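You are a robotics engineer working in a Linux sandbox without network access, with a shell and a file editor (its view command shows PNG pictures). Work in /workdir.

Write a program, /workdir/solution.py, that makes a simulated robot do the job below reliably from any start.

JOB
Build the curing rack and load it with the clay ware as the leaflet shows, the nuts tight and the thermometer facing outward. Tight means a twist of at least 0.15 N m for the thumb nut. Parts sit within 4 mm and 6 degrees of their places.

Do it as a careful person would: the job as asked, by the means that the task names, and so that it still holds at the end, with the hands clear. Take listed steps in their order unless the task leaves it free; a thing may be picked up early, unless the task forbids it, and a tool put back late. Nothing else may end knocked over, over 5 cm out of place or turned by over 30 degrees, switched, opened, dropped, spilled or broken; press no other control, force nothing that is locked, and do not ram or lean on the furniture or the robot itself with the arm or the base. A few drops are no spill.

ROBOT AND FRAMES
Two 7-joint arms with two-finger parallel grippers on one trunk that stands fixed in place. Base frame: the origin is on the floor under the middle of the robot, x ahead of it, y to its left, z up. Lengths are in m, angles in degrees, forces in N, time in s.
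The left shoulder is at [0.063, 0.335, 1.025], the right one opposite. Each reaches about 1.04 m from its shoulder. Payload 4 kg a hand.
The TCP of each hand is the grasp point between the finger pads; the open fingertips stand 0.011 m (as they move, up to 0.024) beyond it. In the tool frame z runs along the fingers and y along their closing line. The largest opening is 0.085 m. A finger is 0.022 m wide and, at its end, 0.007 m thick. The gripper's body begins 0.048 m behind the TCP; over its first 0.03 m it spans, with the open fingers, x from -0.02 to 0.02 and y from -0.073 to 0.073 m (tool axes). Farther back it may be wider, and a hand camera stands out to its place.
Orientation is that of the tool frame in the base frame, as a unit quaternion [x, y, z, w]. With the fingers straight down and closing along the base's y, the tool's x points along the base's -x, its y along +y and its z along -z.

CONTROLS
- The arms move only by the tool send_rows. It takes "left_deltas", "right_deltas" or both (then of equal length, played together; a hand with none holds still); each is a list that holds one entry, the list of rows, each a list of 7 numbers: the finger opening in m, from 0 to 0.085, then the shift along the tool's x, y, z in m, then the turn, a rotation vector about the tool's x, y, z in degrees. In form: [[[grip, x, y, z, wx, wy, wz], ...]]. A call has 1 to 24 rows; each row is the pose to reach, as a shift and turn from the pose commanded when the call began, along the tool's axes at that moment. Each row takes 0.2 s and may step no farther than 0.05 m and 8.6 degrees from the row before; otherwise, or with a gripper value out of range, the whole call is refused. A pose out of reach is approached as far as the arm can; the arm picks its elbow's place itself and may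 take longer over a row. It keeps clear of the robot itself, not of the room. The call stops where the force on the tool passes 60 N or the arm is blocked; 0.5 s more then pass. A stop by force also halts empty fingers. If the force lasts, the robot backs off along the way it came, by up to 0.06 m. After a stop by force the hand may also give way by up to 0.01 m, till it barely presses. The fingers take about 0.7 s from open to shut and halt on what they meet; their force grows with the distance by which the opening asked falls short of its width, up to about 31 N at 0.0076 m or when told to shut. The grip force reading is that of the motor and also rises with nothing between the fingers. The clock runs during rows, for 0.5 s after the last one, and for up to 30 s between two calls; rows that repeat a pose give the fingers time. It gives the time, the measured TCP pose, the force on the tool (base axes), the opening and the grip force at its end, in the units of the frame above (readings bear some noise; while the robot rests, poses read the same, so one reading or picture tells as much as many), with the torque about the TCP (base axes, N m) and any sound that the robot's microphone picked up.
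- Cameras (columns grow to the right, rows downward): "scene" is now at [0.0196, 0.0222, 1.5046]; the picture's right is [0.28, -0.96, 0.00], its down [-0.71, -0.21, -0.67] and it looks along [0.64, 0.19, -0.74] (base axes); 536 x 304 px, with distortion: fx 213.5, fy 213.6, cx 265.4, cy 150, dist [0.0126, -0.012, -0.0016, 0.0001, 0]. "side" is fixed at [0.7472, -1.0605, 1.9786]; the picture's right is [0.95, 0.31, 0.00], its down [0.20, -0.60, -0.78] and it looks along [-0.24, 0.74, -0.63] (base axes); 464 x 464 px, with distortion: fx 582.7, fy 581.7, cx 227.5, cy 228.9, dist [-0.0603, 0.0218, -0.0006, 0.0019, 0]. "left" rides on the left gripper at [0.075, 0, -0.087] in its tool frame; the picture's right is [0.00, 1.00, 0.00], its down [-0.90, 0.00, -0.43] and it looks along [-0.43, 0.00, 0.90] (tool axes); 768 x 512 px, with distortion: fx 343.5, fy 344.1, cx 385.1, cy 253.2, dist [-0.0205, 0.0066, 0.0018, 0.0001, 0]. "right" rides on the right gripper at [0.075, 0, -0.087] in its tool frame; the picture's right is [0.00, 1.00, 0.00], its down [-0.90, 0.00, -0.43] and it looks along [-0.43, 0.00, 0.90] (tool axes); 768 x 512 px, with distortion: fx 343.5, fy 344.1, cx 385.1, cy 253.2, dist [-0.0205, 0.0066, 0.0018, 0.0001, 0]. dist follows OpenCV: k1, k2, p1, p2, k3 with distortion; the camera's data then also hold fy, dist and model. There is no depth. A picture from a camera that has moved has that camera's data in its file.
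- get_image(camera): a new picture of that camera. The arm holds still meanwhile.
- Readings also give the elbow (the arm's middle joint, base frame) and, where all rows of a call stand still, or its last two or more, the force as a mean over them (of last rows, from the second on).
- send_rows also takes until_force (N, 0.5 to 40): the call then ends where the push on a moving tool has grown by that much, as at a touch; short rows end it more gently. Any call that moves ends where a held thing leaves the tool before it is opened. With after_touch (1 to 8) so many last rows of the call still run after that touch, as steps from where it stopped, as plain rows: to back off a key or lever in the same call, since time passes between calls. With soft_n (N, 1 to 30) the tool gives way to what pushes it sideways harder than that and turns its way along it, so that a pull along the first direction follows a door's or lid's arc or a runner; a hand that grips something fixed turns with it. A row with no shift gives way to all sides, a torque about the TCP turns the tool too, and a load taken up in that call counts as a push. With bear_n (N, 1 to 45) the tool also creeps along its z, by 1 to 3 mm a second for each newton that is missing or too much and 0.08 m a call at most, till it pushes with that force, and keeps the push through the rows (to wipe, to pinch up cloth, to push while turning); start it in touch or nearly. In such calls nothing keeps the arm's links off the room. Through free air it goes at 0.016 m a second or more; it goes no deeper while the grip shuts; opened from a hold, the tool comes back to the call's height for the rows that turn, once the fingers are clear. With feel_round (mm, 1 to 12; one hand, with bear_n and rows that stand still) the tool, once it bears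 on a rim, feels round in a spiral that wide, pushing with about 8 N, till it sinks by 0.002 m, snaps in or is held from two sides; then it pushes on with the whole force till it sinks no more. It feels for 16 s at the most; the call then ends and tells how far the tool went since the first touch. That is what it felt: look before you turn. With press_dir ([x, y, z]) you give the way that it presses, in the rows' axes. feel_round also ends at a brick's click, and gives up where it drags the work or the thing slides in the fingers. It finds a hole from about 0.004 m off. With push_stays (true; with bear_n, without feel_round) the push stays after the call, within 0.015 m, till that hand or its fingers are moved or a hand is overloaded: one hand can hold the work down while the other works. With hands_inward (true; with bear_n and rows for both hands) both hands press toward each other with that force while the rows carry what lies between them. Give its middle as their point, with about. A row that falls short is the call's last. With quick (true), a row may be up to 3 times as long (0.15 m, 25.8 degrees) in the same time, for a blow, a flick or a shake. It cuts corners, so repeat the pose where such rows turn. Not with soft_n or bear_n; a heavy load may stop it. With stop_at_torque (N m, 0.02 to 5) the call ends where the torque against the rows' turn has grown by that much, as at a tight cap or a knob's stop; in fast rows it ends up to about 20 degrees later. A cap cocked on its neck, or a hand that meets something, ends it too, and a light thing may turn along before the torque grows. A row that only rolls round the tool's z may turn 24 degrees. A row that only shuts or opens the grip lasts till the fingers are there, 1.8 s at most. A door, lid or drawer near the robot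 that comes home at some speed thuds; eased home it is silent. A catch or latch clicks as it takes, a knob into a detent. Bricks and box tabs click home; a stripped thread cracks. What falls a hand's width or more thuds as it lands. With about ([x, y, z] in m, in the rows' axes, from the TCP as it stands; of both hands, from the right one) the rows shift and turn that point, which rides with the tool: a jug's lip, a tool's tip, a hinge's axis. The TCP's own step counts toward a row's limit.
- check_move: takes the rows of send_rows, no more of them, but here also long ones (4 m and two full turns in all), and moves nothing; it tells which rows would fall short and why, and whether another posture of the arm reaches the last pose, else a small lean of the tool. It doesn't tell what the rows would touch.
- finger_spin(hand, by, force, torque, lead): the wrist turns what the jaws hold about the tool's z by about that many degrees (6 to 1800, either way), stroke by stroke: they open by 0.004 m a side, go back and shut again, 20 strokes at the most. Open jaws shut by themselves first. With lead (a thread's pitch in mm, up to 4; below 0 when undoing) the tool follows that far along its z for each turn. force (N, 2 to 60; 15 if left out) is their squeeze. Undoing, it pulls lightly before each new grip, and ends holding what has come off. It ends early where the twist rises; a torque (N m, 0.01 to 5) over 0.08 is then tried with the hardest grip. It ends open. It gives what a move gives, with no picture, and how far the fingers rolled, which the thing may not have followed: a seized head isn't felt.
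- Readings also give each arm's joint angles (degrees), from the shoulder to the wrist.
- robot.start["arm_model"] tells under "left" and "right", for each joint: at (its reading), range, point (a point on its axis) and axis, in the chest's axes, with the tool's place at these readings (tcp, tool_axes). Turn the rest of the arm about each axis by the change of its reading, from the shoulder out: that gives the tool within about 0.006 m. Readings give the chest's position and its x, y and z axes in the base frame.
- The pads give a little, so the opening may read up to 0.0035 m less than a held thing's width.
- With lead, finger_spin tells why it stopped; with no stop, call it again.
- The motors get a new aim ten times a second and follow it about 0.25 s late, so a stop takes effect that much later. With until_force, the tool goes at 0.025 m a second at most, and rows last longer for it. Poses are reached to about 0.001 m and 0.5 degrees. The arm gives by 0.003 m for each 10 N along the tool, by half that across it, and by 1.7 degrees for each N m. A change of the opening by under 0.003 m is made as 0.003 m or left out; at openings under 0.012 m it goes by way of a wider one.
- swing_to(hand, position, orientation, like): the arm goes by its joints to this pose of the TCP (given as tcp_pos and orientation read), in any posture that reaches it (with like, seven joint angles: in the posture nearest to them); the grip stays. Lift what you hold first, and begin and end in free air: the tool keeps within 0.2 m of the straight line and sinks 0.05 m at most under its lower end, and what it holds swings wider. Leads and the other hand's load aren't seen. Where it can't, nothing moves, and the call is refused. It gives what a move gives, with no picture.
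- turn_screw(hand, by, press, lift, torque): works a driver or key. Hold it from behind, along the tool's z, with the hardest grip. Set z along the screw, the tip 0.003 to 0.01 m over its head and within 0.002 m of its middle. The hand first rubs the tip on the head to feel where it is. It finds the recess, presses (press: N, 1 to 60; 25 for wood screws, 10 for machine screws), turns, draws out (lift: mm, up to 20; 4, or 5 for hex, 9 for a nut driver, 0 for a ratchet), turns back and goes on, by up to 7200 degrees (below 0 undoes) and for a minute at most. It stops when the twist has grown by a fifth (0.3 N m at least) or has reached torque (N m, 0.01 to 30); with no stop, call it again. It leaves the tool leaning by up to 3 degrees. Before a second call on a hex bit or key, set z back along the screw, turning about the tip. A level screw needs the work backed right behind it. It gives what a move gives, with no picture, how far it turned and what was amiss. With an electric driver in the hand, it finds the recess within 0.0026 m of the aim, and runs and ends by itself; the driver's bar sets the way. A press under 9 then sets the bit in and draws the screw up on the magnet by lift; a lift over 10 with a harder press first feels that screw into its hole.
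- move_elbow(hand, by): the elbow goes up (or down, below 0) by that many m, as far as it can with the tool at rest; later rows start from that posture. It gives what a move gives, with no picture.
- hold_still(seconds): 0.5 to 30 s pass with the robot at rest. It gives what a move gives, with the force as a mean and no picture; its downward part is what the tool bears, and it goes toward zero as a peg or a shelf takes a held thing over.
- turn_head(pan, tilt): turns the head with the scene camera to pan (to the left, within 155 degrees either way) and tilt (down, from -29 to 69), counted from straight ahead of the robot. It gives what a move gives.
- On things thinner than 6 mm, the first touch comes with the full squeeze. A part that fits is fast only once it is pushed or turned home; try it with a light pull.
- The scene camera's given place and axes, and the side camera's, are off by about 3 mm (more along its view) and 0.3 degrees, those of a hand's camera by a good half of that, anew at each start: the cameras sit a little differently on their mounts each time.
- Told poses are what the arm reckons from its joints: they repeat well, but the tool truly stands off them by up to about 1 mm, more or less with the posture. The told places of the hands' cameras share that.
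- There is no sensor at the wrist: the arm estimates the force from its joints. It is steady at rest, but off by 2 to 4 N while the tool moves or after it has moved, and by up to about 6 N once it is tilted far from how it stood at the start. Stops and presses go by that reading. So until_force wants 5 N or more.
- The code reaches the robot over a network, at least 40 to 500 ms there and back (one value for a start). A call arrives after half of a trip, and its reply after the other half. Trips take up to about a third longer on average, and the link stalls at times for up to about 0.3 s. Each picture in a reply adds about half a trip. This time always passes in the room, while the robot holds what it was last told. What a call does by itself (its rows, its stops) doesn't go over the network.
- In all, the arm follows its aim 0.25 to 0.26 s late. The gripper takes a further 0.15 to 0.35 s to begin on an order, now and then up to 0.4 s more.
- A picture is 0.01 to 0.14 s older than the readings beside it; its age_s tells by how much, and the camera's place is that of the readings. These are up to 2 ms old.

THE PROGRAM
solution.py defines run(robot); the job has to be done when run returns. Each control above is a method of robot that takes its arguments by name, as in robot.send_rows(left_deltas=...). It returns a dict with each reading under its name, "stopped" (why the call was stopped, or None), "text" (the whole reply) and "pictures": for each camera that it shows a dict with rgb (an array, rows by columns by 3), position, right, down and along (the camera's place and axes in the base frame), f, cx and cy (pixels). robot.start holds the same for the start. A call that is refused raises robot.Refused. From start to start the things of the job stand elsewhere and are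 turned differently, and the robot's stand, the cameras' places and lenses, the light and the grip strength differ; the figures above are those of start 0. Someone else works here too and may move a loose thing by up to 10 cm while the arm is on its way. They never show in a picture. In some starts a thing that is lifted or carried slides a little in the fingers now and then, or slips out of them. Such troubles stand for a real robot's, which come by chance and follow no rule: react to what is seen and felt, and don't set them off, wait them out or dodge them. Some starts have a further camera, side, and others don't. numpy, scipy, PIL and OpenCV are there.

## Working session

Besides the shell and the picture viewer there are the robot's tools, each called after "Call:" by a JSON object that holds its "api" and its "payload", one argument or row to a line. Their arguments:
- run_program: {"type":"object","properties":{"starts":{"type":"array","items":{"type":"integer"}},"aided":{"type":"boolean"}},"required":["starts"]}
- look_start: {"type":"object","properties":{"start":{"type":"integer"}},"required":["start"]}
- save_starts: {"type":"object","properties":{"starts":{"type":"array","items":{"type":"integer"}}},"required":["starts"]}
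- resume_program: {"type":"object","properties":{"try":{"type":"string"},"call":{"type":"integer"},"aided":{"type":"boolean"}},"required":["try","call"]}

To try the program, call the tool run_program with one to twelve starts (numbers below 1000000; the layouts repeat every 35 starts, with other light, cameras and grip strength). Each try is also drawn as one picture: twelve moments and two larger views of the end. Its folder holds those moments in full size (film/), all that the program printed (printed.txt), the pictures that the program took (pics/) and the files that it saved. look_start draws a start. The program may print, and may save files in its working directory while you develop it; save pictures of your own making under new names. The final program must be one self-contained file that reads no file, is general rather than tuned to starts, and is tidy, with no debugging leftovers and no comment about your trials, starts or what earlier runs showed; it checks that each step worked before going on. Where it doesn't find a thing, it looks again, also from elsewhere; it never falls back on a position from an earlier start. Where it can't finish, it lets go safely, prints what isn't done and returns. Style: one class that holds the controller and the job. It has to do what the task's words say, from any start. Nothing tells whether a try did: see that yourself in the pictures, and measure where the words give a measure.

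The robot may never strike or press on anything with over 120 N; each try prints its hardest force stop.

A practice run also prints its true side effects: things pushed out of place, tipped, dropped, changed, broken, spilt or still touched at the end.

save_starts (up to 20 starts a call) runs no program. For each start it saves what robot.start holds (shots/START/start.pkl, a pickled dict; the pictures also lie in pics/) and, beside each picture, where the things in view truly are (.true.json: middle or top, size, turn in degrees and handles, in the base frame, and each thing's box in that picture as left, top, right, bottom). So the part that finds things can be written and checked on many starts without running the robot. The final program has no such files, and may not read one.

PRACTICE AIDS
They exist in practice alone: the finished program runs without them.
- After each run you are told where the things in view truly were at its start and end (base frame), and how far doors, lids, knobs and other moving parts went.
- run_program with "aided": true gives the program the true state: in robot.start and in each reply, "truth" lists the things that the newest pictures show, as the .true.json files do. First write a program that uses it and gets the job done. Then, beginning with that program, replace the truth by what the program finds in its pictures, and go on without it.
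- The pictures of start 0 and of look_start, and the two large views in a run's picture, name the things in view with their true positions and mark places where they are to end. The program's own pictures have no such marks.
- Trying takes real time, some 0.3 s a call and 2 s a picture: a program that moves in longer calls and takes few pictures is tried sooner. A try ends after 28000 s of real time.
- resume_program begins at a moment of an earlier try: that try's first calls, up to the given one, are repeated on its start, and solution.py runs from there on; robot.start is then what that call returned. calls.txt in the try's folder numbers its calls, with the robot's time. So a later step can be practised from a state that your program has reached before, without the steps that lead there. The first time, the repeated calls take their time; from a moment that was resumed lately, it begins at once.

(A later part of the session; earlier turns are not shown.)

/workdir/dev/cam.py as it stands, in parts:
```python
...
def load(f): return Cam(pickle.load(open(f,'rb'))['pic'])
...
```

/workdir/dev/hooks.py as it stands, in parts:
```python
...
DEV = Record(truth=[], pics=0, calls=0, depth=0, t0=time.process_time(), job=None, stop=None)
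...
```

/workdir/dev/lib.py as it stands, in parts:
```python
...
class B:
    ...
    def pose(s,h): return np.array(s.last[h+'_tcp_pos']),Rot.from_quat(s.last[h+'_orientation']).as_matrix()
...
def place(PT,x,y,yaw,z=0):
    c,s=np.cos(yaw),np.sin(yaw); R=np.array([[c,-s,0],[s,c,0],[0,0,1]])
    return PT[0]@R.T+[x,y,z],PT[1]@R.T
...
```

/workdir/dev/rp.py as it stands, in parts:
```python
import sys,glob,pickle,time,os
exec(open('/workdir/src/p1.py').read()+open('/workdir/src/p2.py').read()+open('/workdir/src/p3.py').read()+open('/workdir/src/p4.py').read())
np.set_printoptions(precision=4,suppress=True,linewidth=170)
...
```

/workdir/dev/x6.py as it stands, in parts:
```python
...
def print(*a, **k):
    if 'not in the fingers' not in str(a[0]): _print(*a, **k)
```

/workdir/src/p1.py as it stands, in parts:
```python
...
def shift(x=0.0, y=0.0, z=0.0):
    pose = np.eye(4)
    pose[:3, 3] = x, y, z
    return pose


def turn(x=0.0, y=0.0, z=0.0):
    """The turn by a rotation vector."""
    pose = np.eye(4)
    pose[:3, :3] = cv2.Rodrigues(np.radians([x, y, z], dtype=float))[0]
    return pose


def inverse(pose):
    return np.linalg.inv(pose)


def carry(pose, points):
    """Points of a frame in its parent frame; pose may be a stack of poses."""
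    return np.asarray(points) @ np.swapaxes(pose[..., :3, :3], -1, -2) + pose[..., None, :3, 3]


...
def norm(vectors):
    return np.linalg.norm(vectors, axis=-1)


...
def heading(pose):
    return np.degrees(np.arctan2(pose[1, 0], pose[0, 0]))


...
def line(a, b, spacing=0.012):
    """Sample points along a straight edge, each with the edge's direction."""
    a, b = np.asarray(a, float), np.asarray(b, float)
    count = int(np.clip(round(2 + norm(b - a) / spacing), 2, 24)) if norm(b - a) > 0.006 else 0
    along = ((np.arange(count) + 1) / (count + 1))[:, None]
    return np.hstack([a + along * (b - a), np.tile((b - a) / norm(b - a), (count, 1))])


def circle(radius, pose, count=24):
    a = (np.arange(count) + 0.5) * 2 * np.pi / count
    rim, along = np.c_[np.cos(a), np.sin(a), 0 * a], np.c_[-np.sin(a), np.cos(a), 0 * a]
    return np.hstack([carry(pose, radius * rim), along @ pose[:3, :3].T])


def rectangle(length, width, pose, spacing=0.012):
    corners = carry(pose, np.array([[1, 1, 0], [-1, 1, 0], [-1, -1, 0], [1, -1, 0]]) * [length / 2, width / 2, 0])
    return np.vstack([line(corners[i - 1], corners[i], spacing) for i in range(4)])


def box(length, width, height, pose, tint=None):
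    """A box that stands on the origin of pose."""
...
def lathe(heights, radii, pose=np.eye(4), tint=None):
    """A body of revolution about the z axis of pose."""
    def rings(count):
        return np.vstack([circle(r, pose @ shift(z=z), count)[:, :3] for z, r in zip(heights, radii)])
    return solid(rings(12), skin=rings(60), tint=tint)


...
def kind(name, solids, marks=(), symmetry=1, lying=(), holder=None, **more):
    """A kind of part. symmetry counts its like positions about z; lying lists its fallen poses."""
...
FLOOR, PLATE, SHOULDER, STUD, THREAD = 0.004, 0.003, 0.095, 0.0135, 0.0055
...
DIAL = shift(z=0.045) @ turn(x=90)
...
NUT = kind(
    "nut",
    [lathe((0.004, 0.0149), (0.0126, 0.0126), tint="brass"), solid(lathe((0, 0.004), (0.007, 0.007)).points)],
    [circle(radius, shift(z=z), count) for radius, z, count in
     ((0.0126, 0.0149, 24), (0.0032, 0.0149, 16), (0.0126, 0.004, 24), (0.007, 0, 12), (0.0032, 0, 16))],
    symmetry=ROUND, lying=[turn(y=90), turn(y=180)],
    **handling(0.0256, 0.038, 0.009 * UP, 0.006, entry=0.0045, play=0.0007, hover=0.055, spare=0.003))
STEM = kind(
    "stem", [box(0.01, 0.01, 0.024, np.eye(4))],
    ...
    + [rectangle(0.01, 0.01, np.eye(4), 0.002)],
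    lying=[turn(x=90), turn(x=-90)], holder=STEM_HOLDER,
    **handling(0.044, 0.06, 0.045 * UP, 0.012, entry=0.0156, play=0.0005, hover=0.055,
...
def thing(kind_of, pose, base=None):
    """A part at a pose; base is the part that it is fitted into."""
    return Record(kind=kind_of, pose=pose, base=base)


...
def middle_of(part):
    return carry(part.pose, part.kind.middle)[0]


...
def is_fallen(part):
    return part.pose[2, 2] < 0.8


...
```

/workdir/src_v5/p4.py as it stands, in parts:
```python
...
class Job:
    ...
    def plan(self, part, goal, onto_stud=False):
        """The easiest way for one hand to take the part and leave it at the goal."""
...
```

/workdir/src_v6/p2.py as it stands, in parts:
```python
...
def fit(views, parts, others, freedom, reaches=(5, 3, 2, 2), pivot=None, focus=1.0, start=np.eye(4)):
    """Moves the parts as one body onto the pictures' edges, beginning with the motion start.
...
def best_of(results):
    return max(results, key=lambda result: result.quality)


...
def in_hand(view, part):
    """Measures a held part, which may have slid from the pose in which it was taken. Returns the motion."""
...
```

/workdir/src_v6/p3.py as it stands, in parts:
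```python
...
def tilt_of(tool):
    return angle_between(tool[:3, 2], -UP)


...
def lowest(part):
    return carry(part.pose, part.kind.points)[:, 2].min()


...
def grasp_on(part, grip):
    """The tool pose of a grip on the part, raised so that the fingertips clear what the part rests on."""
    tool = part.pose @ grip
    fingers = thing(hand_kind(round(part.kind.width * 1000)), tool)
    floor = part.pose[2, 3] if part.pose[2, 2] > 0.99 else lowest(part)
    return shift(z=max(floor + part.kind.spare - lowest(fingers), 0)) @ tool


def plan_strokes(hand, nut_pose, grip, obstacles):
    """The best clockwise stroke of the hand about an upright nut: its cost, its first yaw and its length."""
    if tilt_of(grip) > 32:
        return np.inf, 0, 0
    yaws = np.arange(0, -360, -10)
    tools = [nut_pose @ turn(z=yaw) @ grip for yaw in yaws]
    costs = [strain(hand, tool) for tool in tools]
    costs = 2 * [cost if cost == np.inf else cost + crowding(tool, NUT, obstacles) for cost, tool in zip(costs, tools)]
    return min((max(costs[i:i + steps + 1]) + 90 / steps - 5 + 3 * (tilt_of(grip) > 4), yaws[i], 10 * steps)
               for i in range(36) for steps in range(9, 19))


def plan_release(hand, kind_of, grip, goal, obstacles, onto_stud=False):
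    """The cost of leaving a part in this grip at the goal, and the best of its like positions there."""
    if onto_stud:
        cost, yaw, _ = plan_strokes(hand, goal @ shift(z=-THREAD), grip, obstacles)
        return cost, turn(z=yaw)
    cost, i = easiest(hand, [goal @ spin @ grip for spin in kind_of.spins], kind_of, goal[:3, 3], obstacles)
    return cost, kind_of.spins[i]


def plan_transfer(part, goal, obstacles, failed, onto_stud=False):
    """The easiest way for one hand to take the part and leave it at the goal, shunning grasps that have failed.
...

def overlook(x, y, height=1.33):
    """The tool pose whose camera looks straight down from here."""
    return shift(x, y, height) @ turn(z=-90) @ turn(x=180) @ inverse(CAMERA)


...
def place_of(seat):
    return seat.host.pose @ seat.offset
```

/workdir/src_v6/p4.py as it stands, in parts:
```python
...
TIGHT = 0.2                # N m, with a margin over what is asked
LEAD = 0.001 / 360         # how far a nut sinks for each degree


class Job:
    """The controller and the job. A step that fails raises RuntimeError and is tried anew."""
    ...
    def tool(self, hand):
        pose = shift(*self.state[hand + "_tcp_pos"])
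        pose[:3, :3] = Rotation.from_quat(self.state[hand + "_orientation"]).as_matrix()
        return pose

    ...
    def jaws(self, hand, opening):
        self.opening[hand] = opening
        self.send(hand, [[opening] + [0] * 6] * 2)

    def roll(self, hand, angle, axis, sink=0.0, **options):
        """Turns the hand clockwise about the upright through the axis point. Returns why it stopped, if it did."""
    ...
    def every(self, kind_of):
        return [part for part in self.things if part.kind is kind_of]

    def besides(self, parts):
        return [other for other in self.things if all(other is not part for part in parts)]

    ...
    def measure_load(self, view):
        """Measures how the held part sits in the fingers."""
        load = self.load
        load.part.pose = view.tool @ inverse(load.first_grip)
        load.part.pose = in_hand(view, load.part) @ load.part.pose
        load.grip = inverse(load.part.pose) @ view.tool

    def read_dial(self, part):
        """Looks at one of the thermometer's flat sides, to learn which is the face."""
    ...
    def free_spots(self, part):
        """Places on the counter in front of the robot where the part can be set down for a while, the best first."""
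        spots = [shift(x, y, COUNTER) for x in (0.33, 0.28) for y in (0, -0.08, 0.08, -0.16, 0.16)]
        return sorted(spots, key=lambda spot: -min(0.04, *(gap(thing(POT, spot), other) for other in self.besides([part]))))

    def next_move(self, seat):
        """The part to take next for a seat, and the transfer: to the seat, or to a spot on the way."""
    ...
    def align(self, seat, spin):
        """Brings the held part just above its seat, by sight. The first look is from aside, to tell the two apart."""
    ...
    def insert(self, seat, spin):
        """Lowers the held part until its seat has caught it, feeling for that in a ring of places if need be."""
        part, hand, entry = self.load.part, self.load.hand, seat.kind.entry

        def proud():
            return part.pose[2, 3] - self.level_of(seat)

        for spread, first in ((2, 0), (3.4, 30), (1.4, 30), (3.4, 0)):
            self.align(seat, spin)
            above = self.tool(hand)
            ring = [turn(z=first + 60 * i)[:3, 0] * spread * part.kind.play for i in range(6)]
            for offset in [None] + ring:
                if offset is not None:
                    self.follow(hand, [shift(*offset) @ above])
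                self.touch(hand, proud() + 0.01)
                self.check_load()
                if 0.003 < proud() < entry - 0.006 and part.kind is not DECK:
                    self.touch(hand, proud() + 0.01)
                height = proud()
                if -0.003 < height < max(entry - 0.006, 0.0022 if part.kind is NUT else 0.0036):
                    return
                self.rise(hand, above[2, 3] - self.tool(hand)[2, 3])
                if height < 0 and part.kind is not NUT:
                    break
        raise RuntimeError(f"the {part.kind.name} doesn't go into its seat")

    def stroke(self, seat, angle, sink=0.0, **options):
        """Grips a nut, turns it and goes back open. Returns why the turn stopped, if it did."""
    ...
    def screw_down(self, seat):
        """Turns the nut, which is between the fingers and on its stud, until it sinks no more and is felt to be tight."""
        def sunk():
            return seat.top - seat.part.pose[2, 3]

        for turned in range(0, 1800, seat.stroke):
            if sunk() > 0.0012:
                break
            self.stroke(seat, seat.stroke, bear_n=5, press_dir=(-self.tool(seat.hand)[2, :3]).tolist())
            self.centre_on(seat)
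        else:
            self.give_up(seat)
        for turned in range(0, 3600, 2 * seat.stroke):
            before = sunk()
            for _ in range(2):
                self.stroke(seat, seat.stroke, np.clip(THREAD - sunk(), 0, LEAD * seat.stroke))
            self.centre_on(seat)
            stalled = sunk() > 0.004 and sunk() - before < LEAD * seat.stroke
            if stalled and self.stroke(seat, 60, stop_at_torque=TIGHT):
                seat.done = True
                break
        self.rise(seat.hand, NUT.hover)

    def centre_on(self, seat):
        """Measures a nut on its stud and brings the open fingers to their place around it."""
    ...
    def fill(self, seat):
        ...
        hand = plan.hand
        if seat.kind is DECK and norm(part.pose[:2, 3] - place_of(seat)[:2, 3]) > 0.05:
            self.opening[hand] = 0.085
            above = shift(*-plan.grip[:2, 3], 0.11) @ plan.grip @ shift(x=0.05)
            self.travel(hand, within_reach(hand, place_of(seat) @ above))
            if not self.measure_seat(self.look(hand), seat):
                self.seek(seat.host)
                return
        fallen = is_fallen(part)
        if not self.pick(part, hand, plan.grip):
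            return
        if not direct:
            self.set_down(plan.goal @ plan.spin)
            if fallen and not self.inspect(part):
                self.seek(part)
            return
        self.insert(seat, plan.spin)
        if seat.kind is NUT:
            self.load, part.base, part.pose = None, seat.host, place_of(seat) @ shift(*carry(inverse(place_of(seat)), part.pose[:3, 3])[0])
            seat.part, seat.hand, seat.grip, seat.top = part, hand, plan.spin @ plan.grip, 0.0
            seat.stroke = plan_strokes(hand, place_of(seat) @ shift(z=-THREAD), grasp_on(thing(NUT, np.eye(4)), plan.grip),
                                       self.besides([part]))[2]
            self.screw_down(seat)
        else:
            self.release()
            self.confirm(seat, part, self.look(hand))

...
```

View /workdir/dev/a.png

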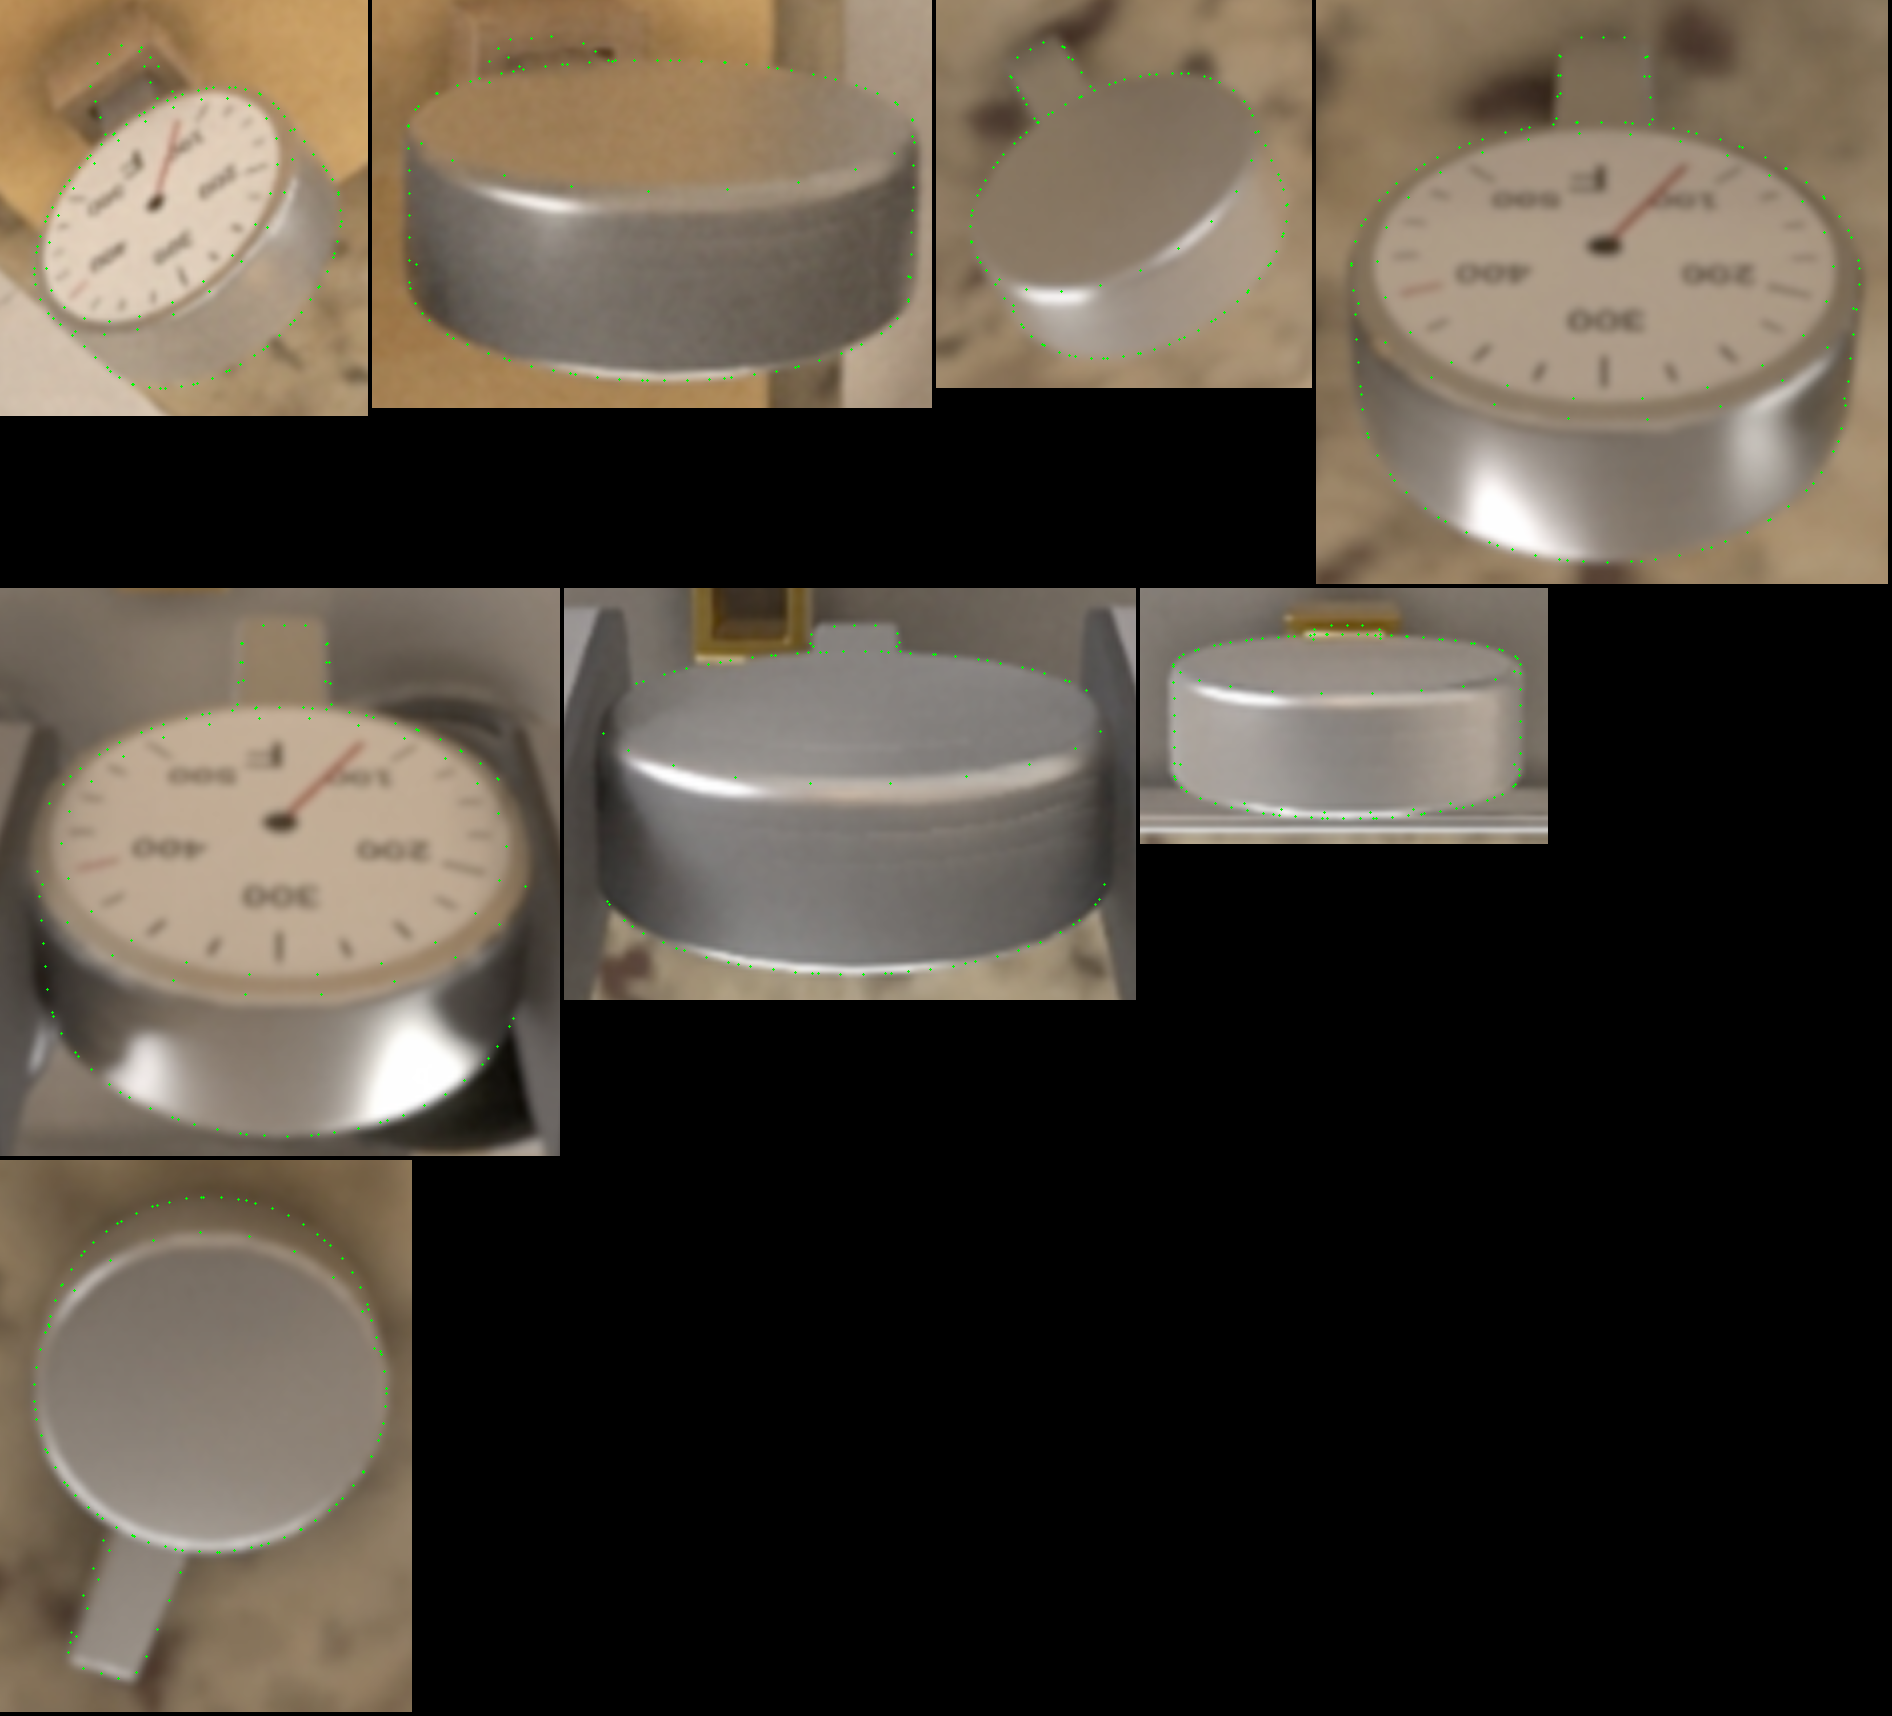

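```bash
cd /workdir; python3 - <<'E'
p=open('src/p1.py').read()
old=p[p.index('STEM = kind('):p.index('    lying=[turn(x=90), turn(x=-90)]')]
new='''CASE = kind("case", [lathe((-.007, -.0058, .0058, .007), (.0208, .022, .022, .0208), DIAL, "steel")])
STEM = kind(
    "stem", [box(0.01, 0.01, 0.024, np.eye(4))],
    [rectangle(0.01, 0.01, np.eye(4), 0.001)]
    + [line((x, y, 0), (x, y, 0.024), 0.002) for x in (-0.005, 0.005) for y in (-0.005, 0.005)])
THERMOMETER = kind(
    "thermometer", CASE.solids + STEM.solids,
    [circle(r, DIAL @ shift(z=z)) for r, z in ((0.0214, 0.0064), (0.0214, -0.0064), (0.0195, 0.007))]
    + [rectangle(0.01, 0.01, np.eye(4), 0.002)],
'''
open('src/p1.py','w').write(p.replace(old,new))
p=open('src/p2.py').read()
p=p.rstrip('\n')+'''


def stem_swing(view, part):
    """How far a held thermometer has rolled between the pads, which only its stem shows. Returns the motion."""
    pivot = part.pose @ DIAL
    result = best_of(fit([view], [thing(STEM, part.pose)], [thing(CASE, part.pose)], [0, 0, 0, 1.5, 0, 2], (3, 2, 2), pivot,
                         start=pivot @ turn(z=roll) @ inverse(pivot)) for roll in range(-12, 13, 3))
    return result.motion if result.quality > 0.8 else np.eye(4)


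'''
open('src/p2.py','w').write(p)
p=open('src/p3.py').read()
p=p.replace('''def overlook(x, y''','''def honeycomb(rings, spacing, yaw):
    """Level offsets in so many rings, from the middle outward; those along the yaw come first."""
    steps = range(rings, -rings - 1, -1)
    places = [(i + j / 2, 0.866 * j, 0) for i in steps for j in steps if abs(i + j) <= rings]
    return spacing * carry(turn(z=yaw), sorted(places, key=lambda place: np.hypot(place[0], 1.1 * place[1])))


def overlook(x, y''')
open('src/p3.py','w').write(p)
p=open('src/p4.py').read()
p=p.replace('''        load.part.pose = in_hand(view, load.part) @ load.part.pose
''','''        load.part.pose = in_hand(view, load.part) @ load.part.pose
        if load.part.kind is THERMOMETER:
            load.part.pose = stem_swing(view, load.part) @ load.part.pose
''')
p=p.replace('''feeling for that in a ring of places if need be.''','''feeling for that at places all around if need be.''')
p=p.replace('''        for spread, first in ((2, 0), (3.4, 30), (1.4, 30), (3.4, 0)):
            self.align(seat, spin)
            above = self.tool(hand)
            ring = [turn(z=first + 60 * i)[:3, 0] * spread * part.kind.play for i in range(6)]
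            for offset in [None] + ring:
                if offset is not None:
''','''        for rings, spacing, yaw in ((1, 2.0, 0), (2, 1.7, 30), (3, 1.9, 0)):
            self.align(seat, spin)
            above = self.tool(hand)
            for offset in honeycomb(rings, spacing * part.kind.play, heading(above) + yaw):
                if offset.any():
''')
open('src/p4.py','w').write(p)
E
cat > dev/x7.py <<'E'

def build(self):
    seat = [s for s in self.seats if s.kind is NUT and s.part and not s.done][0]
    hand, nut = seat.hand, seat.part
    self.centre_on(seat)
    def tq(): return np.array(self.state[hand + '_ft_torque'])
    for i in range(14):
        start = self.tool(hand)
        self.jaws(hand, 0.0); a = tq()
        r = self.roll(hand, 60, nut.pose[:3, 3], 0, **({'stop_at_torque': 0.2} if i % 2 == 0 else {})); b = tq()
        ang = heading(start @ inverse(self.tool(hand)))
        self.jaws(hand, NUT.opening); c = tq()
        self.roll(hand, 20 - (ang + 20) % 360, nut.pose[:3, 3])
        if i % 2:
            self.stroke(seat, 60); self.centre_on(seat)
        t = min([t for t in DEV.truth if t['name'] == 'thumb nut'], key=lambda t: norm(t['centre'] - middle_of(nut)))
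        print(i, bool(r), f'{ang:.0f}', a[2], b[2], c[2], f'twist {b[2] - c[2]:.2f} z {middle_of(nut)[2]:.4f}', t['centre'][2], t['yaw'])
Job.build = build
E
python3 dev/mkres.py 034_start14 v098 x7
```

```text
resume at call 422
```

Call:
{"api": "resume_program", "payload": {
  "try": "034_start14",
  "call": 422,
  "aided": true
}}

```text
start 14: the program ran to its end; ended at 959 s after 101 calls; force stops 0; side effects: none; picture: runs/035_start14/film.png
truly, at the start (base frame, m): blue oven pan middle [0.536, 0.012, 0.929], turned -96.0 degrees; upper deck middle [0.615, 0.302, 0.941], turned 2.0 degrees; square post middle [0.495, 0.422, 0.979], turned -88.0 degrees; square post middle [0.565, 0.425, 0.979], turned -88.0 degrees; square post middle [0.635, 0.428, 0.979], turned -88.0 degrees; square post middle [0.705, 0.431, 0.979], turned -88.0 degrees; little clay pot middle [0.487, -0.319, 0.955], turned -87.0 degrees; clay beaker middle [0.491, -0.413, 0.951], turned -87.0 degrees; little clay pot middle [0.59, -0.248, 0.951], turned 17.0 degrees; clay beaker middle [0.612, -0.357, 0.951], turned 172.0 degrees; little clay pot middle [0.694, -0.31, 0.955], turned -87.0 degrees; clay beaker middle [0.699, -0.404, 0.951], turned -87.0 degrees; oven thermometer middle [0.729, -0.468, 0.958], turned -87.0 degrees; thumb nut middle [0.484, -0.484, 0.932], turned -87.0 degrees; thumb nut middle [0.542, -0.482, 0.932], turned -87.0 degrees; thumb nut middle [0.6, -0.479, 0.932], turned -87.0 degrees
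truly, at the end (base frame, m): blue oven pan middle [0.534, 0.012, 0.929], turned -96.0 degrees; upper deck middle [0.534, 0.012, 1.03], turned -95.0 degrees; square post middle [0.583, -0.126, 0.973], turned -95.0 degrees; square post middle [0.458, -0.113, 0.973], turned -95.0 degrees; square post middle [0.61, 0.137, 0.973], turned -98.0 degrees; square post middle [0.484, 0.149, 0.973], turned -98.0 degrees; little clay pot middle [0.542, 0.095, 0.949], turned -18.0 degrees; clay beaker middle [0.546, -0.393, 0.951], turned -87.0 degrees; little clay pot middle [0.534, 0.011, 0.949], turned 42.0 degrees; clay beaker middle [0.612, -0.357, 0.951], turned 172.0 degrees; little clay pot middle [0.525, -0.072, 0.949], turned 12.0 degrees; clay beaker middle [0.699, -0.404, 0.951], turned -87.0 degrees; oven thermometer middle [0.729, -0.468, 0.958], turned -87.0 degrees; thumb nut middle [0.61, 0.137, 1.024], turned 131.0 degrees; thumb nut middle [0.484, 0.149, 1.024], turned 44.0 degrees; thumb nut middle [0.6, -0.479, 0.932], turned -87.0 degrees
0 True 14 -0.1 0.07 0.08 twist -0.01 z 1.0256 1.026 156.0
1 False 60 -0.03 0.12 0.14 twist -0.02 z 1.0246 1.025 23.0
2 False 60 0.01 0.16 0.17 twist -0.01 z 1.0246 1.025 23.0
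3 False 60 0.05 0.0 0.01 twist -0.01 z 1.0245 1.025 -157.0
4 False 60 0.13 0.13 0.14 twist -0.01 z 1.0245 1.025 -157.0
5 False 60 0.08 0.01 0.02 twist -0.01 z 1.0245 1.024 45.0
6 True 21 0.09 -0.03 0.1 twist -0.13 z 1.0245 1.024 45.0
7 False 60 0.1 0.32 0.09 twist 0.23 z 1.0246 1.024 45.0
8 True 1 -0.04 0.01 0.12 twist -0.11 z 1.0246 1.024 45.0
9 False 59 0.12 0.32 0.06 twist 0.26 z 1.0243 1.024 44.0
10 True 2 0.17 -0.03 0.06 twist -0.09 z 1.0243 1.024 44.0
11 False 60 -0.01 0.29 0.06 twist 0.23 z 1.0239 1.024 44.0
12 True 1 0.1 -0.04 0.05 twist -0.09 z 1.0239 1.024 44.0
13 False 60 0.09 0.34 0.0 twist 0.34 z 1.0243 1.024 44.0
end 959.4 pics 8 cpu 2
```

```bash
cd /workdir; grep -n -A34 "def screw_down" src_v5/p4.py | cut -c1-150; grep -h -i "twist" runs/02[0-9]*/log.txt | head -5 | cut -c1-200; grep -c -i twist runs/0[12]*/log.txt | grep -v ":0"
```

```text
475:    def screw_down(self, seat):
476-        """Turns the nut, which is in the fingers and on its stud, until it is tight."""
477-        nut, hand, twists = seat.part, seat.hand, [0.0]
478-
479-        def sunk():
480-            return seat.top - nut.pose[2, 3]
481-
482-        for count in range(int(4500 / seat.stroke)):
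483-            axis, starting = nut.pose[:3, 3], sunk() < 0.0012
484-            self.jaws(hand, 0.0)
485-            if abs(self.state[hand + "_width"] - NUT.width) > 0.004 or (starting and count * seat.stroke > 1800):
486-                self.jaws(hand, NUT.opening)
487-                self.rise(hand, NUT.hover)
488-                seat.part = nut.base = None
489-                raise RuntimeError("the nut has not caught its thread")
490-            if starting:
491-                made = self.roll(hand, seat.stroke, axis, bear_n=5, press_dir=(-self.tool(hand)[2, :3]).tolist())
492-            else:
493-                sink = LEAD * seat.stroke * (twists[-1] < FIRM)
494-                made = self.roll(hand, seat.stroke, axis, sink)
495-                nut.pose = shift(z=-sink) @ nut.pose
496-            wound = self.twist(hand, axis)
497-            self.jaws(hand, NUT.opening)
498-            twists.append(wound - self.twist(hand, axis))
499-            self.roll(hand, -made, axis)
500-            firm = len(list(itertools.takewhile(lambda twist: twist > FIRM, twists[::-1])))
501-            if starting or firm or count % 3 == 0:
502-                self.centre_on(seat)
503-            if sunk() > 0.003 and firm >= (2 if max(twists[-2:]) > TIGHT else 6):
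504-                seat.done = True
505-                break
506-        self.rise(hand, NUT.hover)
507-
508-    def centre_on(self, seat):
509-        """Measures a nut on its stud and brings the open fingers to their place around it."""
  448.4 c258   twist -0.000 made 180
  462.1 c264   twist 0.009 made 180
  474.7 c268   twist 0.028 made 180
  487.1 c272   twist 0.009 made 180
  497.6 c277   twist 0.010 made 180
runs/025_start20/log.txt:44
runs/025_start3/log.txt:28
runs/028_start0/log.txt:22
runs/028_start14/log.txt:93
runs/028_start20/log.txt:119
runs/028_start3/log.txt:135
runs/028_start50/log.txt:139
```

```bash
cd /workdir; awk '$1>1250 && $1<1315' runs/034_start14/log.txt | cut -c1-200 | head -20; grep -B3 -A14 "not in the fingers" runs/034_start0/log.txt | cut -c1-180 | head -30
```

```text
 1250.4 c647  fill SEATED nut cpu 42
 1250.4 c647   next_move right cost0.5 pitch20 direct
 1250.4 c647   pick beaker(0.4917,-0.4106,0.9504 y0.0 t0.0) right
 1259.6 c651    examine v129x1 NOT beaker(0.4917,-0.4106,0.9504 y0.0 t0.0) err[-54.3,-17.6,-0.6 T0] q0.30 s1.00
 1259.6 c651    seek beaker(0.4917,-0.4106,0.9504 y0.0 t0.0)
 1263.5 c653     candidates v130 1.73beaker(0.5471,-0.3912,0.9505 y0.0 t0.0) 1.65beaker(0.5556,-0.3889,0.9508 y180.0 t180.0) 1.35beaker(0.5447,-0.3902,0.9496 y0.6 t85.0) 0.69beaker(0.5069,-0.1219,0.95
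 1263.5 c653     inspect beaker(0.5471,-0.3912,0.9505 y0.0 t0.0)
 1272.6 c657      examine v131x1 beaker(0.5457,-0.3915,0.9500 y0.0 t0.0) err[-0.3,1.5,-1.0 T0] q2.19 s1.00
 1278.0 c659      examine v132x2 beaker(0.5458,-0.3917,0.9503 y0.0 t0.0) err[-0.2,1.3,-0.7 T0] q2.09 s1.00
 1278.0 c659  fill OPEN beaker cpu 47
 1278.0 c659   next_move right cost0.5 pitch20 direct
 1278.0 c659   pick beaker(0.5458,-0.3917,0.9503 y0.0 t0.0) right
 1284.2 c661    examine v133x1 beaker(0.5460,-0.3916,0.9504 y0.0 t0.0) err[0.0,1.4,-0.6 T0] q2.32 s1.00
 1288.1 c663    order until_fo=8.0 ->None  z0.9695 F[-1.4, 0.2, 0.2] w0.0705
 1288.1 c664    examine v134x2 beaker(0.5458,-0.3919,0.9499 y0.0 t0.0) err[-0.2,1.1,-1.1 T0] q2.21 s1.00
 1289.7 c665    order until_fo=8.0 ->None  z0.9687 F[-2.2, 0.3, 0.6] w0.0705
 1289.7 c666    examine v135x2 beaker(0.5457,-0.3919,0.9497 y0.0 t0.0) err[-0.3,1.1,-1.3 T0] q2.21 s1.00
 1293.7 c668     order until_fo=14.0 ->None  z0.9854 F[-1.4, -0.5, -0.9] w0.0543
 1293.7 c668    lift v135 e[-0.3 -0.3 -0.2] w0.0543 F29.5 tilt20 right
 1299.1 c670   measure_load v136 beaker(0.5459,0.0971,1.0682 y38.6 t0.4) err[-0.1,1.1,-1.8 T0] q2.09/2.15 in[-5.4  0.1 18.1]
  149.5 c81      order until_fo=14.0 ->None  z0.975 F[0.5, -0.7, -0.3] w0.0703
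  149.5 c81     lift v21 e[ 0.  -0.   0.7] w0.0703 F30.8 tilt20 right
  152.0 c82     order  -> the held thing left the tool  z0.9787 F[-1.8, -1.0, 0.9] w0.0
  152.0 c82    !! drive RuntimeError('the pot is not in the fingers as it should be')
  152.0 c82   empty_hand
  155.7 c84   seek pot(0.6056,-0.0428,0.9765 y-2.3 t0.6)
  159.3 c86    candidates v22 1.56pot(0.6372,-0.0106,0.9553 y180.0 t180.0) 1.54pot(0.6362,-0.0109,0.9548 y0.0 t0.0) 1.37pot(0.6342,-0.0104,0.9587 y-12.7 t95.0) 0.80pot(0.4187,0.073
  159.3 c86    inspect pot(0.6372,-0.0106,0.9553 y-180.0 t180.0)
  163.7 c88     examine v23x1 pot(0.6398,-0.0094,0.9400 y179.9 t11.2) err[-0.2,0.6,-5.0 T0] q2.15 s0.95
  168.9 c90     examine v24x2 pot(0.6391,-0.0103,0.9456 y179.9 t0.0) err[-0.9,-0.3,0.6 T0] q2.11 s1.00
  168.9 c90    next_move left cost0.8 pitch-20 direct
  168.9 c90    pick pot(0.6391,-0.0103,0.9456 y179.9 t0.0) left
  190.3 c97     examine v25x1 pot(0.6409,-0.0098,0.9459 y179.9 t0.0) err[0.9,0.2,0.9 T0] q2.12 s1.00
  194.0 c99     order until_fo=8.0 ->None  z0.9471 F[-2.3, 1.6, -0.1] w0.0851
  194.0 c100    examine v26x2 pot(0.6408,-0.0099,0.9460 y179.9 t0.0) err[0.8,0.1,1.0 T0] q1.78 s0.89
  195.3 c101    order until_fo=8.0 ->None  z0.9476 F[-1.9, 2.2, -0.7] w0.0851
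  195.3 c102    examine v27x2 pot(0.6409,-0.0099,0.9457 y179.9 t0.0) err[0.9,0.1,0.7 T0] q1.77 s0.91
  196.5 c103    order until_fo=8.0 ->None  z0.9469 F[-0.8, 2.2, -1.2] w0.0851
```

```bash
cd /workdir; for r in runs/025_* runs/028_*; do awk -v r=$r '/ twist /{s=s sprintf(" %d", $4*100)} /lift/{l=$(NF-1) $NF " " $(NF-2)} /fill SEATED nut/{print substr(r,6), l, s; s=""}' $r/log.txt; done | cut -c1-260; grep -n -A5 "def twist" src_v5/p4.py; grep -n "^FIRM\|FIRM," src_v5/p4.py | head -2
```

```text
025_start20 tilt0left F29.6  0 0 2 0 1 2 4 2 6 9 6 5 23 21
025_start20 tilt15right F30.3  1 1 1 3 -1 -6 -4 3 14 -1 -3 12 -7 -2 18 14
025_start20 tilt0left F29.8  2 1 -4 2 6 5 5 4 4 4 -1 -6 15 14
025_start3 tilt0left F25.7  2 2 3 1 7 22 15 -3 2 11 -5 -8 34 27
025_start3 tilt0right F25.5  2 2 4 6 0 4 2 2 1 -1 5 -2 23 17
028_start0 tilt0left F30.7  2 1 3 1 -5 7 2 0 -1 1 0 0 -5 9 5 8 -1 6 16 0 9 17
028_start14 tilt0left F29.7  6 1 1 2 0 -5 1 0 0 -1 0 2 1 23 0 -7 -4 2 5 -2 -11 -9 -8 -4 9 -3 -3 5 -6 -1 1 -14 0 -6 -5 4 11 8 18
028_start14 tilt0left F30.1  -20 6 1 1 -7 0 -9 7 17
028_start14 tilt0right F29.3  2 0 3 2 2 0 1 0 3 0 8 12 7 -5 4 19 4 13 10 7 6 11 -7 0 13 13 -3 11 14 2 22 8
028_start14 tilt0right F29.7  2 5 3 2 -2 3 15 -2 8 3 -1 16 15
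028_start20 tilt0left F30.0  1 1 1 3 6 -6 8 -6 2 -12 0 6 -3 3 1 9 6 2 2 5 15 7 6 8 3 23 32
028_start20 tilt15right F29.7  1 1 1 2 2 0 1 3 -1 2 -2 7 0 4 2 -25 -4 -1 6 -3 11 24
028_start20 tilt0right F29.3  0 2 2 8 -3 20 7 0 -2 -1 1 -3 -2 6 0 -3 1 -3 0 -1 -6 0 -3 3 2 3 2 -3 7 2 4 8 4 4 0 2 6 10 7 -3 5 3 13 0 4 -7 -6 0 1 -4 7 12 6 3 9 21
028_start20 tilt0right F29.8  2 3 11 0 3 12 -8 9 3 7 -12 4 15 30
028_start3 tilt0left F26.1  5 0 -4 1 3 0 4 0 -20 -16 7 2 -24 -15 10 -19 5 23 -2 -2 15 -8 2 27 -4 1 -11 -10 31 2 8 4 -10 -7 19 4 14 0 9 5 0 -9 -17 4 19 8
028_start3 tilt0right F26.1  1 3 3 -1 0 -17 1 5 2 -14 5 -4 -1 -6 4 -2 0 5 -3 -1 -3 2 -3 -3 -2 17 6 1 2 6 5 0 5 5 1 0 6 9 7 11 10 2 3 13 2 9 5 4 6 6 19 6 15 12 9 12 8 7
028_start3 tilt0right F26.0  2 1 0 -1 -4 2 9 -1 4 0 0 -4 26 21
028_start3 tilt0right F26.1  -1 4 0 2 2 -6 1 13 5 5 -3 10 12 10 12 10 12
028_start50 tilt0left F30.4  2 0 3 4 -7 2 -7 -1 4 7 -1 11 6 6 9 2 -1 -4 13 8 3 12 -15 6 -7 2 4 4 20 0 2 10 11 6 15 1 0 -3 7 -7 10 2 13 20
028_start50 tilt0right F31.0  4 1 2 6 0 -12 8 -5 2 2 3 -5 -1 0 5 -1 -4 -8 1 0 0 11 -3 1 0 6 13 9 1 6 6 -3 5 -6 11 6 2 11 5 5 8 6 13 4 7 3 17 8
028_start50 tilt0right F31.0  0 2 0 2 -4 1 5 2 1 -1 0 -5 2 -3 2 -4 -3 -15 12 -5 -5 5 -3 -7 9 1 9 5 0 4 -10 0 17 8
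028_start50 tilt0right F30.6  2 -3 1 4 16 1 27 2 0 -1 -11 11 19
91:    def twist(self, hand, axis):
92-        """The torque on the tool about the upright through the axis point; only its changes tell anything."""
93-        lever = self.tool(hand)[:3, 3] - axis
94-        return self.state[hand + "_ft_torque"][2] + np.cross(lever, self.state[hand + "_ft_force"])[2]
95-
96-    def swing(self, hand, goal):
8:FIRM, TIGHT = 0.07, 0.15   # N m
500:            firm = len(list(itertools.takewhile(lambda twist: twist > FIRM, twists[::-1])))
```

```bash
cd /workdir; sed -n '735,775p' runs/034_start0/log.txt | sed 's/the force on the tool changed by as much as was a//' | cut -c1-180; grep next_move runs/034_start0/log.txt | tail -9 | cut -c1-120
```

```text
 2398.5 c1524   examine v282x2 thermometer(0.3300,-0.0818,0.9218 y-44.8 t89.5) err[1.0,0.2,-0.2 y0.2 T90] q1.80 s1.00 dial1
 2398.5 c1524 fill OPEN thermometer cpu 121
 2403.4 c1526  examine v283x1 thermometer(0.3302,-0.0817,0.9220 y-45.2 t90.7) err[1.2,0.3,-0.0 y-0.2 T90] q1.82 s1.00 dial1
 2403.4 c1526  next_move right cost0.0 pitch-90 thermometer(0.3300,-0.0800,0.9220 y-45.0 t90.0)
 2403.4 c1526  pick thermometer(0.3302,-0.0817,0.9220 y-45.2 t90.7) right
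 2430.1 c1533   examine v284x1 thermometer(0.3287,-0.0823,0.9200 y-45.7 t89.4) err[-0.3,-0.3,-2.0 y-0.7 T90] q1.87 s1.00 dial1
 2433.8 c1535   order until_fo=8.0 ->None  z0.9366 F[-0.8, -0.5, 2.0] w0.0598
 2433.8 c1536   examine v285x2 thermometer(0.3286,-0.0824,0.9198 y-45.3 t89.9) err[-0.4,-0.4,-2.2 y-0.3 T90] q1.87 s1.00 dial1
 2437.8 c1538    order until_fo=14.0 ->None  z0.9647 F[-0.9, -0.9, 0.3] w0.0437
 2437.8 c1538   lift v285 e[-0.  -0.2 -0.5] w0.0437 F31.0 tilt1 right
 2437.8 c1538  set_down
 2439.2 c1540   measure_load v286 thermometer(0.3295,-0.0809,0.9404 y-44.9 t90.0) err[-0.5,-0.9,-2.6 y-0.9 T90] q1.62/1.78 in[11.9  0.  17.3]
 2443.4 c1542   order until_fo=6.0 ->   z0.9376 F[-1.5, -1.7, 2.9] w0.0437
 2446.5 c1544  inspect thermometer(0.3300,-0.0798,0.9202 y-45.0 t89.9)
 2448.3 c1546   examine v287x1 thermometer(0.3301,-0.0798,0.9203 y-44.5 t89.6) err[0.1,-0.8,-1.7 y0.5 T90] q1.78 s1.00 dial1
 2453.1 c1548   examine v288x2 thermometer(0.3301,-0.0800,0.9199 y-44.9 t89.7) err[0.1,-1.0,-2.1 y0.1 T90] q1.77 s1.00 dial1
 2453.1 c1548 fill OPEN thermometer cpu 134
 2457.9 c1550  examine v289x1 thermometer(0.3298,-0.0800,0.9202 y-44.6 t89.5) err[-0.2,-1.0,-1.8 y0.4 T90] q1.82 s1.00 dial1
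 2457.9 c1550  next_move right cost0.0 pitch-90 thermometer(0.3300,-0.0800,0.9220 y-45.0 t90.0)
 2457.9 c1550  pick thermometer(0.3298,-0.0800,0.9202 y-44.6 t89.5) right
 2471.5 c1552   examine v290x1 thermometer(0.3298,-0.0800,0.9202 y-44.7 t90.0) err[-0.2,-1.0,-1.8 y0.3 T90] q1.87 s1.00 dial1
 2475.2 c1554   order until_fo=8.0 ->None  z0.9372 F[-1.5, -1.6, 2.2] w0.0605
 2475.2 c1555   examine v291x2 thermometer(0.3297,-0.0803,0.9193 y-44.8 t89.5) err[-0.3,-1.3,-2.7 y0.2 T90] q1.86 s1.00 dial1
 2479.5 c1557    order until_fo=14.0 ->None  z0.9653 F[-0.9, -1.0, 0.7] w0.0437
 2479.5 c1557   lift v291 e[ 0.1 -0.5  0.6] w0.0437 F31.2 tilt1 right
 2479.5 c1557  set_down
 2480.8 c1559   measure_load v292 thermometer(0.3305,-0.0800,0.9410 y-44.6 t90.1) err[-0.5,-1.0,-3.0 y-0.6 T90] q1.70/1.70 in[12.2 -0.1 18. ]
 2485.1 c1561   order until_fo=6.0 ->   z0.9379 F[-0.4, -1.3, 2.4] w0.0437
 2488.2 c1563  inspect thermometer(0.3294,-0.0802,0.9200 y-45.2 t90.1)
 2490.2 c1565   examine v293x1 thermometer(0.3297,-0.0802,0.9203 y-45.2 t89.8) err[-0.3,-0.2,-1.7 y-0.2 T90] q1.81 s1.00 dial1
 2495.0 c1567   examine v294x2 thermometer(0.3297,-0.0805,0.9203 y-45.4 t89.9) err[-0.3,-0.5,-1.7 y-0.4 T90] q1.78 s1.00 dial1
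 2495.0 c1567 fill OPEN thermometer cpu 147
 2499.9 c1569  examine v295x1 thermometer(0.3298,-0.0802,0.9201 y-45.1 t89.7) err[-0.2,-0.2,-1.9 y-0.1 T90] q1.83 s1.00 dial1
 2499.9 c1569  next_move right cost0.0 pitch-90 thermometer(0.3300,-0.0800,0.9220 y-45.0 t90.0)
 2499.9 c1569  pick thermometer(0.3298,-0.0802,0.9201 y-45.1 t89.7) right
 2513.8 c1571   examine v296x1 thermometer(0.3299,-0.0802,0.9202 y-45.0 t90.1) err[-0.1,-0.2,-1.8 y0.0 T90] q1.87 s1.00 dial1
 2517.4 c1573   order until_fo=8.0 ->None  z0.9378 F[-1.6, -0.5, 2.4] w0.0605
 2517.4 c1574   examine v297x2 thermometer(0.3298,-0.0804,0.9200 y-45.0 t90.2) err[-0.2,-0.4,-2.0 y-0.0 T90] q1.83 s1.00 dial1
 2521.6 c1576    order until_fo=14.0 ->None  z0.9659 F[-1.7, -0.6, 1.0] w0.0437
 2521.6 c1576   lift v297 e[ 0.4 -0.6  0.5] w0.0437 F30.7 tilt0 right
 2521.6 c1576  set_down
 2125.8 c1350  next_move left cost0.0 pitch-0 direct
 2340.5 c1499  next_move left cost0.0 pitch90 thermometer(0.3300,-0.0800,0.9220 y-45.0 t90.0)
 2403.4 c1526  next_move right cost0.0 pitch-90 thermometer(0.3300,-0.0800,0.9220 y-45.0 t90.0)
 2457.9 c1550  next_move right cost0.0 pitch-90 thermometer(0.3300,-0.0800,0.9220 y-45.0 t90.0)
 2499.9 c1569  next_move right cost0.0 pitch-90 thermometer(0.3300,-0.0800,0.9220 y-45.0 t90.0)
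 2541.8 c1588  next_move right cost0.0 pitch-90 thermometer(0.3300,-0.0800,0.9220 y-45.0 t90.0)
 2584.5 c1607  next_move right cost0.0 pitch-90 thermometer(0.3300,-0.0800,0.9220 y-45.0 t90.0)
 2627.2 c1626  next_move right cost0.0 pitch-90 thermometer(0.3300,-0.0800,0.9220 y-45.0 t90.0)
 2668.5 c1645  next_move right cost0.0 pitch-90 thermometer(0.3300,-0.0800,0.9220 y-45.0 t90.0)
```

```bash
cd /workdir; python3 - <<'E'
p=open('src/p4.py').read()
p=p.replace('''LEAD = 0.001 / 360         # how far a nut sinks for each degree
''','''LEAD = 0.001 / 360         # how far a nut sinks for each degree
''')
old=p[p.index('        for turned in range(0, 3600, 2 * seat.stroke):'):p.index('            if stalled and self.stroke')]
new='''        for turned in range(2 * seat.stroke, 4400, 2 * seat.stroke):
            before = sunk()
            for _ in range(2):
                self.stroke(seat, seat.stroke, np.clip(THREAD - sunk(), 0, LEAD * seat.stroke))
            self.centre_on(seat)
            stalled = LEAD * turned > THREAD + 0.0002 and sunk() > 0.004 and sunk() - before < LEAD * seat.stroke
'''
p=p.replace(old,new)
p=p.replace('''until it sinks no more and is felt to be tight."""''','''until it is tight.

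        That takes three signs: it has had its thread's turns, it is seen to sink no more, and it is felt to resist."""''')
p=p.replace('''            seat.stroke = plan_strokes(hand, place_of(seat) @ shift(z=-THREAD), grasp_on(thing(NUT, np.eye(4)), plan.grip),
                                       self.besides([part]))[2]
''','')
p=p.replace('''        fallen = is_fallen(part)
''','''        if seat.kind is NUT and direct:
            seat.stroke = plan_strokes(hand, plan.goal, inverse(part.pose) @ grasp_on(part, plan.grip), self.besides([part]))[2]
        fallen = is_fallen(part)
''')
open('src/p4.py','w').write(p)
p=open('src/p3.py').read()
p=p.replace('''def plan_strokes(hand, nut_pose, grip, obstacles):
    """The best clockwise stroke of the hand about an upright nut: its cost, its first yaw and its length."""''','''def plan_strokes(hand, stud, grip, obstacles):
    """The best clockwise stroke of the hand about a nut on a stud: its cost, its first yaw and its length."""''')
p=p.replace("tools = [nut_pose @ turn(z=yaw) @ grip for yaw in yaws]","tools = [stud @ shift(z=-THREAD) @ turn(z=yaw) @ grip for yaw in yaws]")
p=p.replace("plan_strokes(hand, goal @ shift(z=-THREAD), grip, obstacles)","plan_strokes(hand, goal, grip, obstacles)")
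open('src/p3.py','w').write(p)
E
cd dev; export OMP_NUM_THREADS=1 OPENBLAS_NUM_THREADS=1; cat > t6.py <<'E'
from rp import *
def job(run,name):
    d=Record(**pickle.load(open(f'/workdir/runs/{run}/{name}.pkl','rb')))
    J=Job(Record(start={})); J.things=[thing(globals()[n],p) for n,p,b in d.things]
    for t,(n,p,b) in zip(J.things,d.things): t.base=None if b is None else J.things[b]
    J.seats=[Record(kind=globals()[k],host=J.things[h],offset=o,part=None if p is None else J.things[p],**m) for k,h,o,p,m in d.seats]
    return J
if __name__=='__main__':
  J=job('034_start0','s1548'); th=J.every(THERMOMETER)[0]; seat=J.seats[-1]; goal=place_of(seat); obs=J.besides([th])
  spot=J.free_spots(th)[0]; print(spot[:3,3],lowest(th))
  def show(n,P,G):
    b=plan_transfer(thing(THERMOMETER,P),G,obs,[]); print(n,round(b.cost,2),*([b.hand,round(tilt_of(P@b.grip)),round(tilt_of(G@b.spin@b.grip))] if b.cost<np.inf else []))
  stop=J.next_move(seat)[1].goal
  for n,P in (('real',th.pose),('real+2',shift(z=.002)@th.pose),('stop',stop),('stop-2',shift(z=-.002)@stop)):
    show(n+' goal',P,goal); show(n+' spot',P,spot)
  show('standing',spot,goal)
  print(th.pose,stop)
E
python3 t6.py
```

```text
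[ 0.33  -0.08   0.915] 0.9127453812721344
real goal inf
real spot inf
real+2 goal 7.99 left 60 30
real+2 spot inf
stop goal 8.12 left 60 30
stop spot inf
stop-2 goal inf
stop-2 spot inf
standing 0.0 left 0 0
[[ 0.7087 -0.0042 -0.7055  0.3534]
 [-0.7054  0.0121 -0.7087 -0.0566]
 [ 0.0115  0.9999  0.0056  0.9198]
 [ 0.      0.      0.      1.    ]] [[ 0.7071  0.     -0.7071  0.3534]
 [-0.7071  0.     -0.7071 -0.0566]
 [ 0.      1.      0.      0.922 ]
 [ 0.      0.      0.      1.    ]]
```

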